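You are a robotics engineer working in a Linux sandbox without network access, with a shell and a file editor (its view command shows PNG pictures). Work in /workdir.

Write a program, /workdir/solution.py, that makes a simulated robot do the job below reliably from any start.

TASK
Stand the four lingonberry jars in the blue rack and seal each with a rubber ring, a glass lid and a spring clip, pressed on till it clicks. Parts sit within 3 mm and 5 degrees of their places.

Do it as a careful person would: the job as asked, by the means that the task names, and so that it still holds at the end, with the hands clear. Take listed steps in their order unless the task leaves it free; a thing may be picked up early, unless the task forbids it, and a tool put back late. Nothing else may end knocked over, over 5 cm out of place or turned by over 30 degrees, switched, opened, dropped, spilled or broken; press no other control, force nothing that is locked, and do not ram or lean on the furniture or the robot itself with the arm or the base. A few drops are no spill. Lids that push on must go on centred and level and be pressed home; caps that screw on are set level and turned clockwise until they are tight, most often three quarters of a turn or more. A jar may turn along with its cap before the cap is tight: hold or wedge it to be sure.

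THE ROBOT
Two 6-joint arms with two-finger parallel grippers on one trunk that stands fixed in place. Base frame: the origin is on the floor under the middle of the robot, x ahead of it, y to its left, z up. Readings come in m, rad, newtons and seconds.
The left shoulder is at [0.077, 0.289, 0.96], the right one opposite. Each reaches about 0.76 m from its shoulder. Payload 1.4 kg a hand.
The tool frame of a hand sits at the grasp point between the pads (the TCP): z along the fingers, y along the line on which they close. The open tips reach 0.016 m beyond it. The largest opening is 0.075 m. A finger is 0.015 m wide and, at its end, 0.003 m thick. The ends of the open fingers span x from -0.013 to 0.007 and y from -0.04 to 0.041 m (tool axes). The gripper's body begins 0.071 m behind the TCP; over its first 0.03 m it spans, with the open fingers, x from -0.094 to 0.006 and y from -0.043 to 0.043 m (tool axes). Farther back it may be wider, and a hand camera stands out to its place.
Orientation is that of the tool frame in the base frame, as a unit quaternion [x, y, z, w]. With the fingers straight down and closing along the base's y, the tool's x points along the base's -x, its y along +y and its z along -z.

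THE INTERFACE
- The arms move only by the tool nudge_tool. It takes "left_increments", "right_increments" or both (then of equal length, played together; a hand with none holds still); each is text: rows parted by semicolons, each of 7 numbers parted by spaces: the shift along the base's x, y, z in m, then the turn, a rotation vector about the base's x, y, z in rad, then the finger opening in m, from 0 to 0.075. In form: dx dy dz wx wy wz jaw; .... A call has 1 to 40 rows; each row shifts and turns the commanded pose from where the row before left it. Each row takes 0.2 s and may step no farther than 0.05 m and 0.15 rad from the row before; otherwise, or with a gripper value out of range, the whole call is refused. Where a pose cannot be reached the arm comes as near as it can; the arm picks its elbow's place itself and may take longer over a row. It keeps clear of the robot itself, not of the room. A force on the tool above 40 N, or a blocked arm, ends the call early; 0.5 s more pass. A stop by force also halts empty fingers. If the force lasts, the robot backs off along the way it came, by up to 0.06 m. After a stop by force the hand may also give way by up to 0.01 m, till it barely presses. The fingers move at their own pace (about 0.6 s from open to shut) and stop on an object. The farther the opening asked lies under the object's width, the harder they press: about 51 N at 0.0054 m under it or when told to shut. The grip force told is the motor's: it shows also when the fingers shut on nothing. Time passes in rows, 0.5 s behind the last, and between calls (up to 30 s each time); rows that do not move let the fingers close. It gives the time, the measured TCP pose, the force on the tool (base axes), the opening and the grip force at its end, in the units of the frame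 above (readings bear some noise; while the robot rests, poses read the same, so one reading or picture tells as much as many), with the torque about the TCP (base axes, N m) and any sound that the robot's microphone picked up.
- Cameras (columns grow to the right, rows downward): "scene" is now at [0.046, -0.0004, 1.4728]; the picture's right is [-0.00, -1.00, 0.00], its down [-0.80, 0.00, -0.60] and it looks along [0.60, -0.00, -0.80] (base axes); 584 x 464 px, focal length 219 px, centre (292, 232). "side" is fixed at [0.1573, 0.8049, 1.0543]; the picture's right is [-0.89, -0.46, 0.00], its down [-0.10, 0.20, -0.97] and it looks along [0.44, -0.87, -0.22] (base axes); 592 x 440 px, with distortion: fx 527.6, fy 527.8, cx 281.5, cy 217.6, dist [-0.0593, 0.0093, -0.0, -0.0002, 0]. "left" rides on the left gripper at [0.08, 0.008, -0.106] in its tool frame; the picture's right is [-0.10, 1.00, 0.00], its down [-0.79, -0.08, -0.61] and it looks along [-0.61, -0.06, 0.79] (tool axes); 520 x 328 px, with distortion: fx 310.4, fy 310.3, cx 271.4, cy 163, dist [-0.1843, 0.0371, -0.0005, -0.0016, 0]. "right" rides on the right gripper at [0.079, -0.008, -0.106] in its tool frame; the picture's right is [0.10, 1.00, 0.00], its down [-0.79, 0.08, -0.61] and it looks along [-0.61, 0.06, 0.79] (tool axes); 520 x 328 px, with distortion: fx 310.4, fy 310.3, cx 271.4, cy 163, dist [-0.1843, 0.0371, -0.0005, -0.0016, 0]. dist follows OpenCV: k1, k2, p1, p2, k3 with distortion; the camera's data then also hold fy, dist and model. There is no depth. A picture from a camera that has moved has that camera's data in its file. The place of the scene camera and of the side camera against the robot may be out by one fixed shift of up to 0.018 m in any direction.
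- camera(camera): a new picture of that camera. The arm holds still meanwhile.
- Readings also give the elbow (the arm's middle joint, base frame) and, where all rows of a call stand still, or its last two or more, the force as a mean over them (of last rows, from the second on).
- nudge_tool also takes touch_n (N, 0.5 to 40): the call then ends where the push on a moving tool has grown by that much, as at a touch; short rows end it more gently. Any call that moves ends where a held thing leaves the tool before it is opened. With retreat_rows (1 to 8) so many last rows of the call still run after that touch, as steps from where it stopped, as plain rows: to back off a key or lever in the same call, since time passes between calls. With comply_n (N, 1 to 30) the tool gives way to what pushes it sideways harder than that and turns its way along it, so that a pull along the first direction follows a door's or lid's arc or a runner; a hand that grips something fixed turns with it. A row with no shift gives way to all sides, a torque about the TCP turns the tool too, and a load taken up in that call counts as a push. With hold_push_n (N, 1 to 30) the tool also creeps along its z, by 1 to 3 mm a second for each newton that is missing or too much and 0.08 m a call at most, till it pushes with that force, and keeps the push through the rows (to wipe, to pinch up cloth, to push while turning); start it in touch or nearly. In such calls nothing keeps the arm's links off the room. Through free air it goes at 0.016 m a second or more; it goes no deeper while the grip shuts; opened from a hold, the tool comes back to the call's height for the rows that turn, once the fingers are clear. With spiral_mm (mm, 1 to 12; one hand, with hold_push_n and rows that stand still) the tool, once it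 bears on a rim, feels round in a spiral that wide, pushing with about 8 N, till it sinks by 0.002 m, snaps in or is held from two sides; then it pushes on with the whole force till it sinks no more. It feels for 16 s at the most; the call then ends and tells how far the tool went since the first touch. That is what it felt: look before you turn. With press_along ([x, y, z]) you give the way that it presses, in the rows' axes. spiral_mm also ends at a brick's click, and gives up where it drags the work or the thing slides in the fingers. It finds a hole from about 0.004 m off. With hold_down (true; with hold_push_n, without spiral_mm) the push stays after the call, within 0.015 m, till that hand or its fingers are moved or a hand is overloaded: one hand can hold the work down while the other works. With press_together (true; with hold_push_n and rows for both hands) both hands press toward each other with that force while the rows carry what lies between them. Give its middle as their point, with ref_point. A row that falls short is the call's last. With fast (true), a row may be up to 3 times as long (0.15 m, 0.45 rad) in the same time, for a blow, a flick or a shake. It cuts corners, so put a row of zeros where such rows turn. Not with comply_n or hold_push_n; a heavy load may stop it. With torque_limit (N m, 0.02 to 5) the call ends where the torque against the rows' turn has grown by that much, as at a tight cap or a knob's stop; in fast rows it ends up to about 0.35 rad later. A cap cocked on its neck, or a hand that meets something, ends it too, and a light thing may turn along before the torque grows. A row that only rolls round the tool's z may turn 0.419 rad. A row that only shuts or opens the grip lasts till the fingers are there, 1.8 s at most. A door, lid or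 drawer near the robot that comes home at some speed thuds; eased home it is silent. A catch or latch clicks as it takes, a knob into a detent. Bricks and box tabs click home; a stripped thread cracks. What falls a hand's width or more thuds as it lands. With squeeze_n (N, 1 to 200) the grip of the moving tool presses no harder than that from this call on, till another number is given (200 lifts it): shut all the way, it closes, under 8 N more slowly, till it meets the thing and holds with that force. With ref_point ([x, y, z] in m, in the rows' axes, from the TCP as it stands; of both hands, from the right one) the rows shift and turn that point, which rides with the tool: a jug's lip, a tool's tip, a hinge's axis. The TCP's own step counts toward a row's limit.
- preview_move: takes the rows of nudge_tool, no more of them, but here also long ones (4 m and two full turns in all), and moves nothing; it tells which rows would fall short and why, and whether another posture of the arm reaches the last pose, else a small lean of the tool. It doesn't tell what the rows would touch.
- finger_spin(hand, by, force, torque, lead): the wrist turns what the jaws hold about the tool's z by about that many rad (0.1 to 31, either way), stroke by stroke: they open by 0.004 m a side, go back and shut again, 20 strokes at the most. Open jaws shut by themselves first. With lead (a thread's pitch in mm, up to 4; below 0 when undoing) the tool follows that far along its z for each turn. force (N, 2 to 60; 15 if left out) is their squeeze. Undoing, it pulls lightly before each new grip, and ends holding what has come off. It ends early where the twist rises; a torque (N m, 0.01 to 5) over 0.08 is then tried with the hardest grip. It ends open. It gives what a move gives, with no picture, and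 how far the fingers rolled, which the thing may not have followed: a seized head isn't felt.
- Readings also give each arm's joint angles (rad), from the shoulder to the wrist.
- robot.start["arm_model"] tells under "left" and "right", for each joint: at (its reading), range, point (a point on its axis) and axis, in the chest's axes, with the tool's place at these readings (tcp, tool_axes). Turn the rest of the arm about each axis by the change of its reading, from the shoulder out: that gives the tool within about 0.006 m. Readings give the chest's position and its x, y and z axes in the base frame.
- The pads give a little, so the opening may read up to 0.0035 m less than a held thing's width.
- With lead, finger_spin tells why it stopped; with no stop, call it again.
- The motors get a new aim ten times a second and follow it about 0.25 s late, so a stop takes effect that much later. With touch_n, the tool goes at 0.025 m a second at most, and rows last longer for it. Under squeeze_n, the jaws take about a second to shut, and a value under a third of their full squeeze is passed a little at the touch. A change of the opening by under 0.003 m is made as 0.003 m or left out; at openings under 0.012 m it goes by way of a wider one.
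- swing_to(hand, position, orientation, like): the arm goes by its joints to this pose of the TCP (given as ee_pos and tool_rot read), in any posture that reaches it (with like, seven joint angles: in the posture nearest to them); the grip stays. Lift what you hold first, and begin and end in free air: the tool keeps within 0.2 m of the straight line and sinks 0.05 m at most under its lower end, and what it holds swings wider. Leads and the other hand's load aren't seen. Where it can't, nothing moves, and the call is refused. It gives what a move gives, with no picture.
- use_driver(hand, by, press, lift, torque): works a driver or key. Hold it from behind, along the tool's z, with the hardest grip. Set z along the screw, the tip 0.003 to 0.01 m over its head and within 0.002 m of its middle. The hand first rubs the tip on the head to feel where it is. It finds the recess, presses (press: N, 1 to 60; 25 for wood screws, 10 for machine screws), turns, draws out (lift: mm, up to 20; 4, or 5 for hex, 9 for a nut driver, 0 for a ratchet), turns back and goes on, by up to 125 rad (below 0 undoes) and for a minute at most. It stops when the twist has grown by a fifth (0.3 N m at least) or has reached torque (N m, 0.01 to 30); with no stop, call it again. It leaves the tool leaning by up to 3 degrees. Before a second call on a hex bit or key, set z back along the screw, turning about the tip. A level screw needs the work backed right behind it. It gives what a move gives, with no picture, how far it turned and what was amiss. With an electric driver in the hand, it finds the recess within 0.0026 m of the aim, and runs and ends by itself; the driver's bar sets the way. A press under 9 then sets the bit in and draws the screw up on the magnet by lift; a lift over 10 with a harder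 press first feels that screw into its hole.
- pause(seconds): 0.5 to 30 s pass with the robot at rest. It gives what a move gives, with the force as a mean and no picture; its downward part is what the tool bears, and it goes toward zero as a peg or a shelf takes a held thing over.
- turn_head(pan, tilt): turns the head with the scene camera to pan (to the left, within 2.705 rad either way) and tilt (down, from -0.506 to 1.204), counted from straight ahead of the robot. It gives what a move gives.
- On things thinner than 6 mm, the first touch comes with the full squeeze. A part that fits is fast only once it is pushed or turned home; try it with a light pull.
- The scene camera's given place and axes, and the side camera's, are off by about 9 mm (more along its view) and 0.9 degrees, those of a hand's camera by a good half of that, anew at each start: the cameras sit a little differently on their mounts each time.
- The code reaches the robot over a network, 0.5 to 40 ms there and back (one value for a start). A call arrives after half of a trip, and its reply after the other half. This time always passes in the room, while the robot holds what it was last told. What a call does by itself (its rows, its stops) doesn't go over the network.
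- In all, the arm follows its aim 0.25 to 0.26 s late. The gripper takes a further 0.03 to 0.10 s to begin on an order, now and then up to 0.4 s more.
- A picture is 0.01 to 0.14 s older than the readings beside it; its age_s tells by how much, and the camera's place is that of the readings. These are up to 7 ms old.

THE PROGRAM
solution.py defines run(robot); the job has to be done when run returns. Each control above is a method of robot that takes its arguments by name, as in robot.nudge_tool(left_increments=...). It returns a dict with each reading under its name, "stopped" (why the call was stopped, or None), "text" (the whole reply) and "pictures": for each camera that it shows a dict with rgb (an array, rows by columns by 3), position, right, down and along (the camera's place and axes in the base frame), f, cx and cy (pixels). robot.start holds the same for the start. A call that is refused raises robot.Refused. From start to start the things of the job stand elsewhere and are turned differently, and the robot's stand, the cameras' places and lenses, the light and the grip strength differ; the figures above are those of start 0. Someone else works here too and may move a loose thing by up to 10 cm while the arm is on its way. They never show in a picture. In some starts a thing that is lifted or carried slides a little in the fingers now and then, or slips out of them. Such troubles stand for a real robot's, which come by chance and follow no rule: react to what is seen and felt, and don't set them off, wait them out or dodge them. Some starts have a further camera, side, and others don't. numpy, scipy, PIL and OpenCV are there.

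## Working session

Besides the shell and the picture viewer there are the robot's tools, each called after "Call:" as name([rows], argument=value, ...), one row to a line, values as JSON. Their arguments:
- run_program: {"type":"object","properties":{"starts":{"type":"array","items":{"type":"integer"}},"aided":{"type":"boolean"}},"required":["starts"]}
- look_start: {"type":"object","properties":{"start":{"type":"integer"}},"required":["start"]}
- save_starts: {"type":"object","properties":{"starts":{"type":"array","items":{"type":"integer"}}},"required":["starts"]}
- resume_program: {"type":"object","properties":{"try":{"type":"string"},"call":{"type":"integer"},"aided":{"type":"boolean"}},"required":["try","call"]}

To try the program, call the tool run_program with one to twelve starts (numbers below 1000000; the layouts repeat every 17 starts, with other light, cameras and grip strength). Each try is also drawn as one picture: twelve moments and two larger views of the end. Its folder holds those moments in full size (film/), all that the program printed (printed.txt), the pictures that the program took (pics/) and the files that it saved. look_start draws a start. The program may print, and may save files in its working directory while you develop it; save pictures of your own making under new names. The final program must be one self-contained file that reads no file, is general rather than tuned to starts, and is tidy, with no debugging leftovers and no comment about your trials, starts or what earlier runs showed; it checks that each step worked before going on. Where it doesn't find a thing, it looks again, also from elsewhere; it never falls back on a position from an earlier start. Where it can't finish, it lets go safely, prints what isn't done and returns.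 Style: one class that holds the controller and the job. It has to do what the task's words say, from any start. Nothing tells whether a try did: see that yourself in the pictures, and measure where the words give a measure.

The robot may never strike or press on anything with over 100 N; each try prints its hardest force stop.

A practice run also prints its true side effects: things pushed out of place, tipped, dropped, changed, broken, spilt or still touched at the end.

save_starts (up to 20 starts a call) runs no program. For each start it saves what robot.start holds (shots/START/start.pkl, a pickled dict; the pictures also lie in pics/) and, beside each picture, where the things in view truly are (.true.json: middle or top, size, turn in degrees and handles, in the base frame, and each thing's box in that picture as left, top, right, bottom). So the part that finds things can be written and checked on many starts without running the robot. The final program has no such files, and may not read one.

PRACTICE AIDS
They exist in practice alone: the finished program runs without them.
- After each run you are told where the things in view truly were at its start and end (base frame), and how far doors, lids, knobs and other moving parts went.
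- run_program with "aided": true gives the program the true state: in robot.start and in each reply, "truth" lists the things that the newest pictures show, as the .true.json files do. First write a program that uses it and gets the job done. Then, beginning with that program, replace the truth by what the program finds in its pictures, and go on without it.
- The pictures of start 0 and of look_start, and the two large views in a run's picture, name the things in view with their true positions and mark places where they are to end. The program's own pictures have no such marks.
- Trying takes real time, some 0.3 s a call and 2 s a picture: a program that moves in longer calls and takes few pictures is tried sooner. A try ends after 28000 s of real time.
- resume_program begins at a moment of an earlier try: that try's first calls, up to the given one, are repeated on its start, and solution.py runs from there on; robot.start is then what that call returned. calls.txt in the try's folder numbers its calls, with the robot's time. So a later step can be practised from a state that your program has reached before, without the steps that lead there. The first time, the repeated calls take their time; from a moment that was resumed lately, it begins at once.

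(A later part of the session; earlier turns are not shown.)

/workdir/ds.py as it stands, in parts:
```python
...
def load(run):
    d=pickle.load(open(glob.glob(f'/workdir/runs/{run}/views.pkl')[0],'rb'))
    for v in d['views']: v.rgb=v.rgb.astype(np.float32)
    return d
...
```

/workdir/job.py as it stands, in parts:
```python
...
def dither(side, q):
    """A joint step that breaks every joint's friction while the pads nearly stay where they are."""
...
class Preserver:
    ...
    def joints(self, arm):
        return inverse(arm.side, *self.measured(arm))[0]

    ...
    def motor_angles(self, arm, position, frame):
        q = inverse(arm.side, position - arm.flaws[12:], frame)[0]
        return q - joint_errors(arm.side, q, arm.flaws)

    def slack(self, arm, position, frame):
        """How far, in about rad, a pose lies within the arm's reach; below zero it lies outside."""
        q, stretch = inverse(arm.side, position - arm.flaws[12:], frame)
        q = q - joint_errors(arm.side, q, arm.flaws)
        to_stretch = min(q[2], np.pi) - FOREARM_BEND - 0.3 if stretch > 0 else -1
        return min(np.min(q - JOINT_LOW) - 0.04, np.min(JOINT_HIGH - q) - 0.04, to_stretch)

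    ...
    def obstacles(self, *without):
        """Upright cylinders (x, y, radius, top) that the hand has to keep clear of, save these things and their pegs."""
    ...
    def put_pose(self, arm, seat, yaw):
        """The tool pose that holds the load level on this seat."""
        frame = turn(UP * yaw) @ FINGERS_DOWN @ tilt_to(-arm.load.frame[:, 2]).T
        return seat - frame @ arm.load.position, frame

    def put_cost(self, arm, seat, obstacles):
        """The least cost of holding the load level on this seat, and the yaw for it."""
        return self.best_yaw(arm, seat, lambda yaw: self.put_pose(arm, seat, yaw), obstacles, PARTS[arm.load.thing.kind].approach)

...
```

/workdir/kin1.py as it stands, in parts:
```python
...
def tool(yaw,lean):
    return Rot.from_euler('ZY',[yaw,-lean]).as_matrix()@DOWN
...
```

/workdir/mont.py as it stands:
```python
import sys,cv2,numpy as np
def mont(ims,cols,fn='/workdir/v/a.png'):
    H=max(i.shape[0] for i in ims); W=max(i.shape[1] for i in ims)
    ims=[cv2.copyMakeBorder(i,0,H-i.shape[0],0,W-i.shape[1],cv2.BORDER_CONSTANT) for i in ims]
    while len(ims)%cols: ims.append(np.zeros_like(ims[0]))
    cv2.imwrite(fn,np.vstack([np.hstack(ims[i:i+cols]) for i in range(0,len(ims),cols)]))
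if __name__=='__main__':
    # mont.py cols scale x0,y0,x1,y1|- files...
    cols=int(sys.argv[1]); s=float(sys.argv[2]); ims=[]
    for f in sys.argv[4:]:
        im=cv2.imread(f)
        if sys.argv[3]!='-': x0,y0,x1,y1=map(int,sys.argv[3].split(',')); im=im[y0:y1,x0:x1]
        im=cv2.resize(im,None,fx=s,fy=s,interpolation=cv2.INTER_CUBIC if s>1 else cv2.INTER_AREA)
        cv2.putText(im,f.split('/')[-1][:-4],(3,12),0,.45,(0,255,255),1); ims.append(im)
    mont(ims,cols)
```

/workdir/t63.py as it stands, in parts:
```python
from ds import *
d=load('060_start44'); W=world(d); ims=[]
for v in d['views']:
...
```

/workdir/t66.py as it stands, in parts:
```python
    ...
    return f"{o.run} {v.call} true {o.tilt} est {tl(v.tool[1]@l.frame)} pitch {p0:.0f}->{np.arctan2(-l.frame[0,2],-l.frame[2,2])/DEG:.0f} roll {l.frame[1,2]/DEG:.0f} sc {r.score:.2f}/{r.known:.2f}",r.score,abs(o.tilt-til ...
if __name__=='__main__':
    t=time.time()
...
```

View /workdir/v/a.png

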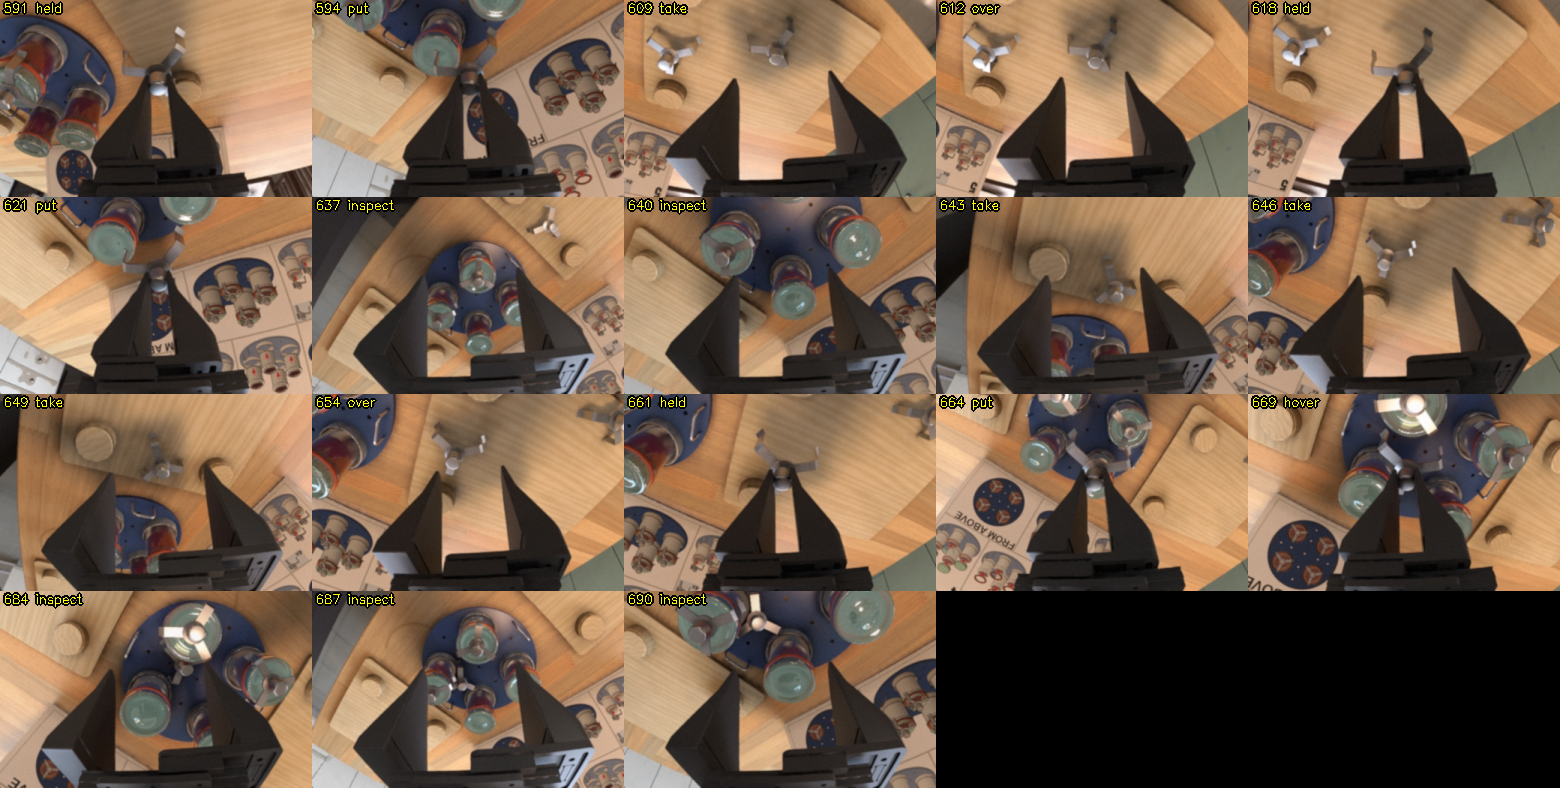

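```bash
cd /workdir && cat > t67.py <<'E'
from ds import *
def st(run,call):
    d=load(run); v=[v for v in d['views'] if v.call==call][0]; s=pickle.loads(v.snap)
    b=Preserver.__new__(Preserver); b.things=s['things']; b.pegs=s['pegs']; b.rack=s['rack']; b.wells=s['wells']; b.arms=s['arms']
    return b,[a for a in b.arms if a.name==v.arm][0],s['well'],v
if __name__=='__main__':
  for run,calls in(('063_start20',(594,621,664,669,725,734)),('060_start44',(501,))):
    for c in calls:
        b,arm,well,v=st(run,c)
        print(run,c,'joints',v.joints.round(2),'bias',(arm.bias*1e3).round(0),'tool',v.tool[0].round(3),'other',b.arms[arm.side>0].aim[0].round(2))
        if arm.load:
            seat=b.seat(well,'clip'); cost,yaw=b.put_cost(arm,seat,b.obstacles(*well.stack)); p,f=b.put_pose(arm,seat,yaw)
            for h in(.05,.036,0): print('   ',h,b.motor_angles(arm,p+UP*h,f).round(2),'slack',round(b.slack(arm,p+UP*h,f),2),'dither',(dither(arm.side,b.motor_angles(arm,p+UP*h,f))*1e3).round(0))
        else: print('   ',b.motor_angles(arm,arm.aim[0]+arm.aim[1][:,2]*.042,arm.aim[1]).round(2))
E
python3 t67.py; python3 - <<'E'
import pickle
s=pickle.load(open('/workdir/shots/0/start.pkl','rb'))
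for j in s['arm_model']['left']['joints'] if 'joints' in s['arm_model']['left'] else s['arm_model']['left'].items(): print(j)
E
```

```text
063_start20 594 joints [ 0.6   0.99  0.6   1.34  1.56 -0.07] bias [ -4.   5. -26.  13.  -1.  -3.] tool [0.466 0.038 0.91 ] other [ 0.27 -0.46  0.99]
    0.05 [0.68 1.05 0.51 1.35 1.57 0.01] slack -0.03 dither [  5.  23. -12.  11.   9.   7.]
    0.036 [0.68 1.02 0.62 1.27 1.57 0.01] slack 0.08 dither [  5.  23. -12.  11.   9.   7.]
    0 [0.68 1.01 0.8  1.11 1.57 0.01] slack 0.26 dither [  5.  23. -12.  11.   9.   7.]
063_start20 621 joints [0.56 0.93 0.72 1.27 1.56 0.15] bias [-10.  12.  33.  -8.  -8.  -8.] tool [0.47  0.05  0.912] other [ 0.27 -0.46  0.99]
    0.05 [0.67 1.04 0.53 1.36 1.6  0.25] slack -0.01 dither [  5.  23. -12.  11.   9.   7.]
    0.036 [0.67 1.01 0.63 1.28 1.6  0.25] slack 0.09 dither [  5.  23. -12.  11.   9.   7.]
    0 [0.67 1.   0.81 1.12 1.6  0.25] slack 0.27 dither [  5.  23. -12.  11.   9.   7.]
063_start20 664 joints [0.53 0.47 1.33 1.25 1.47 1.15] bias [ 40.  40. -40.  14.  40.  40.] tool [0.37  0.065 0.958] other [ 0.27 -0.46  0.99]
    0.05 [0.62 1.02 0.58 1.45 1.62 1.25] slack 0.04 dither [  5.  23. -12.  11.   9.   7.]
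    0.036 [0.62 1.   0.68 1.37 1.62 1.25] slack 0.12 dither [  5.  23. -12.  11.   9.   7.]
    0 [0.62 0.98 0.84 1.22 1.62 1.25] slack 0.27 dither [  5.  23. -12.  11.   9.   7.]
063_start20 669 joints [0.6  0.93 0.96 1.3  1.48 1.22] bias [ 40.  40. -40.  40.  40.  40.] tool [0.402 0.01  0.862] other [ 0.27 -0.46  0.99]
    0.05 [0.62 1.02 0.58 1.45 1.62 1.25] slack 0.04 dither [  5.  23. -12.  11.   9.   7.]
    0.036 [0.62 1.   0.68 1.37 1.62 1.25] slack 0.12 dither [  5.  23. -12.  11.   9.   7.]
    0 [0.62 0.98 0.84 1.22 1.62 1.25] slack 0.27 dither [  5.  23. -12.  11.   9.   7.]
063_start20 725 joints [0.18 0.93 1.18 1.24 0.95 1.16] bias [  3.  40. -40.  40.  40.   1.] tool [0.441 0.106 0.868] other [ 0.27 -0.46  0.99]
    0.05 [0.18 0.93 1.05 1.38 0.98 1.16] slack 0.11 dither [  5.  21. -12.  11.   9.   7.]
    0.036 [0.18 0.94 1.08 1.34 0.98 1.16] slack 0.15 dither [  5.  21. -12.  11.   9.   7.]
    0 [0.18 0.99 1.13 1.23 0.98 1.16] slack 0.26 dither [  5.  21. -12.  11.   9.   7.]
063_start20 734 joints [0.22 0.86 1.24 1.17 1.05 1.23] bias [ -7.  40. -40.  40.  40.  -1.] tool [0.44  0.102 0.866] other [ 0.27 -0.46  0.99]
    0.05 [0.21 0.87 1.08 1.34 1.08 1.22] slack 0.15 dither [  5.  21. -12.  11.   9.   7.]
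    0.036 [0.21 0.88 1.11 1.3  1.08 1.22] slack 0.19 dither [  5.  21. -12.  11.   9.   7.]
    0 [0.21 0.93 1.18 1.19 1.08 1.22] slack 0.3 dither [  5.  21. -12.  11.   9.   7.]
060_start44 501 joints [ 0.69  1.01  0.82  1.16  1.35 -0.77] bias [ 15.  36. -40.  40.   3.  12.] tool [ 0.446 -0.024  0.85 ] other [ 0.27 -0.46  0.99]
    [ 0.7   1.07  0.81  1.08  1.36 -0.76]
('at', [0.56863, 0.31835, 0.0, 1.55073, 1.28788, 1.5605, 0.5606])
('range', [[-2.58309, 3.01942], [-1.53589, 2.05949], [0.0, 0.0], [0.03491, 3.05433], [-1.53589, 1.53589], [0.03491, 3.10669], [-2.05949, 2.05949]])
('point', [[0.06, 0.3, -0.0409], [0.0768, 0.2892, 0.0], [0.0768, 0.2892, 0.0], [0.1465, 0.2447, 0.2507], [0.3587, 0.1091, 0.2361], [0.391, 0.0885, 0.1615], [0.3571, 0.1097, 0.1268]])
('axis', [[0.0, 0.0, -1.0], [0.5385, 0.8426, 0.0], [0.0, 0.0, 0.0], [0.5385, 0.8426, 0.0], [0.5385, 0.8426, 0.0], [0.8425, -0.5384, -0.0153], [0.0185, 0.0005, 0.9998]])
('slides', [False, False, False, False, False, False, False])
('tcp', [0.3106, 0.11, -0.0033])
('tool_axes', [[-0.9998, 0.0079, 0.0185], [0.0079, 1.0, -0.0006], [-0.0185, -0.0005, -0.9998]])
```

```bash
cd /workdir && cat > t68.py <<'E'
from ds import *
R=[]
for r in sorted(glob.glob('runs/063*/views.pkl')+glob.glob('runs/062*/views.pkl')):
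    run=r.split('/')[1]; d=pickle.load(open(r,'rb'))
    for v in d['views']:
        s=pickle.loads(v.snap); arm=[a for a in s['arms'] if a.name==v.arm][0]
        if v.tag in('over','hover','pinch','put','take','inspect'):
            b=Preserver.__new__(Preserver); q=b.motor_angles(arm,*arm.aim)
            R.append((run,v.call,v.tag,q,v.joints,arm.bias,np.linalg.norm(v.tool[0]-arm.aim[0])))
pickle.dump(R,open('t68.pkl','wb'))
for lo,hi in((0,.6),(.6,.7),(.7,.8),(.8,.9),(.9,1.),(1.,1.2),(1.2,1.5),(1.5,2),(2,3.2)):
    S=[r for r in R if lo<=r[3][2]<hi and r[2] in('over','hover','pinch') and not(r[0].endswith('20') and r[1]>595)]
    if S: print(lo,hi,len(S),'bias mean',(np.mean([r[5] for r in S],0)*1e3).round(0),'sd',(np.std([r[5] for r in S],0)*1e3).round(0),'max',(np.abs([r[5] for r in S]).max()*1e3).round(0),'err',(np.mean([r[6] for r in S])*1e3).round(1))
for r in R:
    if np.abs(r[5]).max()>.03 and not(r[0].endswith('20') and r[1]>670): print(r[0],r[1],r[2],r[3].round(2),(r[5]*1e3).round(0),round(r[6]*1e3,1))
E
python3 t68.py; grep -h "out of reach" runs/*/out.txt runs/*/printed.txt 2>/dev/null | cut -c1-330 | sed 's/^\[[0-9]* [0-9]*s\]//' | sort | uniq -c | sort -rn | head -8
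```

```text
0.6 0.7 3 bias mean [ 5. -4. -9.  5.  0.  2.] sd [ 4.  3. 12. 13.  5.  5.] max 21.0 err 2.9
0.7 0.8 12 bias mean [  1. -11.  -3.  -7.  -1.   1.] sd [ 1. 12. 18. 15.  3.  3.] max 40.0 err 2.0
0.8 0.9 17 bias mean [ 1. -6. -6. -1. -1. -1.] sd [ 2.  8. 14. 10.  4.  3.] max 33.0 err 1.7
0.9 1.0 27 bias mean [ 1. -8. -3. -1. -1.  2.] sd [ 2. 10. 11.  8.  5.  5.] max 30.0 err 1.9
1.0 1.2 23 bias mean [ 1. -8.  1. -3. -1.  0.] sd [ 2.  9. 15.  9.  4.  4.] max 40.0 err 1.5
1.2 1.5 50 bias mean [ 1. -7. -0. -2. -0.  1.] sd [ 3.  8. 10.  7.  3.  4.] max 34.0 err 1.6
1.5 2 61 bias mean [ 1. -7. -2. -1. -0.  2.] sd [ 4. 10.  8.  9.  4.  7.] max 40.0 err 1.3
2 3.2 32 bias mean [ 3. -8. -2.  3.  1.  4.] sd [ 7. 13.  4.  8.  6. 10.] max 40.0 err 1.3
062_start51 190 hover [ 0.66  0.63  1.67  0.2   1.57 -0.02] [ -2. -15. -12. -31.  -2.   0.] 3.5
063_start20 239 take [1.17 1.1  0.65 1.24 1.58 0.01] [  4.   5. -35.  17.  -8.   5.] 6.8
063_start20 609 take [-0.11 -0.01  2.31  0.67  1.75  0.59] [-33.  34.  13. -19. -22. -19.] 3.9
063_start20 612 over [-0.16  0.01  2.35  0.56  1.66  0.51] [-38.  40.   9. -19. -26. -29.] 1.8
063_start20 621 put [0.59 0.89 0.75 1.28 1.59 0.18] [-10.  12.  33.  -8.  -8.  -8.] 18.1
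063_start20 637 inspect [ 0.66  0.44  1.27  1.36  1.58 -0.  ] [ 40. -40.  37. -40.  40.  40.] 47.5
063_start20 640 inspect [0.69 1.   0.62 1.38 1.58 0.01] [ 40. -40.  37. -40.  40.  40.] 40.7
063_start20 643 take [ 0.24  0.21  2.03  0.7   1.45 -0.76] [-26. -20. -40. -21. -40. -20.] 46.5
063_start20 646 take [0.21 0.22 2.03 0.7  1.7  0.78] [ 40. -40. -28. -40.  40.  40.] 27.3
063_start20 649 take [ 0.24  0.22  2.03  0.7   1.46 -0.76] [-24. -10. -40. -27. -40. -20.] 22.4
063_start20 654 over [0.2  0.27 2.05 0.63 1.7  0.77] [ 40. -40. -33. -40.  40.  40.] 17.3
063_start20 664 put [0.56 0.59 1.14 1.31 1.62 1.2 ] [ 40.  40. -40.  14.  40.  40.] 29.5
063_start20 669 hover [0.62 1.05 0.57 1.42 1.62 1.25] [ 40.  40. -40.  40.  40.  40.] 59.7
063_start23 145 put [0.99 1.03 0.56 1.46 1.59 0.19] [ -3. -10. -32.  19.  -4.  -3.] 13.3
063_start23 203 hover [ 0.51  0.94  0.99  1.02  1.55 -0.02] [  1. -30.   8.  -7.   1.   3.] 1.8
063_start23 353 take [0.4  0.98 0.89 1.18 1.58 0.04] [  2.  16. -38.  19.  -4.   5.] 4.8
063_start23 433 put [ 0.52  0.91  1.    1.02  1.56 -0.01] [  5. -33.  18.   0.   7.  17.] 1.6
063_start23 458 put [ 0.16  0.79  1.04  1.2   1.53 -0.18] [  1. -34.   9.   5.   3.  14.] 4.9
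063_start23 472 inspect [ 0.33  0.79  1.04  1.22  1.57 -0.01] [  2. -32.   8.   2.   4.  14.] 2.1
063_start23 558 hover [ 0.47  0.17  2.14  0.43  1.58 -0.02] [  4. -32.   5.   8.   5.  18.] 1.2
063_start23 668 take [-0.32  0.77  1.34  0.67  1.44 -0.31] [  2. -31.  18.  -9.  -1.  13.] 5.0
063_start23 872 over [0.4  0.38 1.92 0.67 1.58 0.04] [ 14. -40.  -9.  -2.   8.  15.] 1.4
063_start23 881 put [0.92 0.81 0.92 1.21 1.6  0.12] [  6. -19. -35.  -1.  10.   5.] 8.7
063_start23 886 hover [0.84 0.89 0.88 1.18 1.6  0.04] [  3. -12. -33.  -4.   6.   3.] 2.7
063_start23 899 inspect [0.84 0.95 0.68 1.4  1.6  0.05] [  3.  -6. -40.  10.   4.   3.] 7.1
063_start53 579 take [-0.55  0.2   2.1   0.66  1.37 -0.2 ] [ 20. -40.  -1.  -9.   4.  27.] 12.4
063_start53 583 over [-0.54  0.23  2.15  0.55  1.37 -0.19] [ 27. -40.   8. -11.  12.  32.] 4.7
063_start53 617 inspect [ 0.38  0.66  1.18  1.05  1.57 -0.07] [  4. -17. -32.  -9.   6.  -1.] 2.0
063_start53 622 over [ 0.02  0.55  1.66  0.72  1.56 -0.07] [ 13. -31. -13. -13.  11.   8.] 1.9
063_start53 648 inspect [ 0.43  0.32  1.69  0.93  1.54 -0.07] [ -1. -21. -34.  -1.   7.   0.] 2.2
063_start55 577 inspect [ 0.66  0.86  0.83  1.25  1.55 -0.03] [  5.  17. -35.  25.  -2.  -5.] 3.4
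063_start68 683 put [ 0.2   0.89  0.79  1.09  1.5  -0.18] [  8.  -9. -32.  -4.   0.   7.] 5.4
063_start68 703 inspect [ 0.35  0.94  0.68  1.21  1.55 -0.03] [  4.   1. -40.   7.   1.   2.] 4.8
063_start68 739 take [-0.4  -0.    2.38  0.53  1.4   0.3 ] [ 15. -40.  -8.   9.  15.  19.] 8.5
063_start68 742 over [-0.34  0.02  2.43  0.4   1.47  0.36] [ 25. -40.  -9.  18.  19.  23.] 1.2
063_start75 62 hover [0.7  1.09 0.74 0.83 1.54 0.03] [ -1. -31.  12. -27.  -1.  -1.] 1.9
063_start75 515 put [ 0.42  0.9   0.84  1.15  1.51 -0.12] [ -2. -26.  40. -30.   1.   0.] 3.5
063_start75 520 hover [0.57 1.03 0.76 1.13 1.55 0.03] [  0. -34.  40. -35.   1.   1.] 2.4
063_start75 529 inspect [0.58 0.95 0.74 1.22 1.55 0.03] [  0. -37.  40. -36.   1.   2.] 6.6
063_start75 535 over [-0.49  1.02  1.08  1.03  1.42  0.42] [ -2. -21.  30. -15. -11.  -2.] 0.8
063_start75 653 take [-0.13  0.8   1.19  0.84  1.5  -0.23] [ -3. -22.  30. -24.  -1.  -4.] 6.8
063_start75 669 hover [0.57 0.83 1.   0.97 1.55 0.03] [ -1. -26.  40. -31.  -2.  -3.] 0.7
063_start75 699 hover [0.73 0.68 1.25 1.02 1.55 0.03] [ -1. -22.  34. -21.   1.  -0.] 0.8
063_start75 712 inspect [0.72 0.59 1.31 1.03 1.54 0.02] [ -0. -20.  31. -15.   3.   0.] 1.5
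      6    ! right ['right hand out of reach, approached as far as the arm can: row 3 (row 3: joint 4 at its end (1 is at the shoul']
      3    ! right ['right hand out of reach, approached as far as the arm can: row 2 (row 2: joint 4 at its end (1 is at the shoul']
      3    ! left ['left hand out of reach, approached as far as the arm can: row 3 (row 3: joint 4 at its end (1 is at the should']
      3    ! left ["left hand out of reach, approached as far as the arm can: row 3 (row 3: the arm would meet the robot's body; s"]
      2  TROUBLE the arm was stopped: out of reach
      2    ! right ["right hand out of reach, approached as far as the arm can: row 3 (row 3: the arm would meet the robot's body; "]
      1 hover 41.7 [ 0.4709 -0.1171  0.8409] [ 24.4 -13.2   0.6] err [5.5 3.5 1.3] F [-3.0, -1.6, 1.2] w 0.0 39.4  ['right hand out of reach, approached as far as the arm can: row 1 (row 1: the arm would meet the other arm; short by 0.013 m and 0.052 rad)']
      1 hover 17.5 [ 0.4649 -0.1204  0.8338] [ 23.7 -11.1  -0.2] err [ 0.5 -0.4  0.8] F [-0.3, 0.2, -0.2] w 0.057 24.7  ['right hand out of reach, approached as far as the arm can: row 1 (row 1: the arm would meet the other arm; short by 0.008 m and 0.017 rad)']
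```

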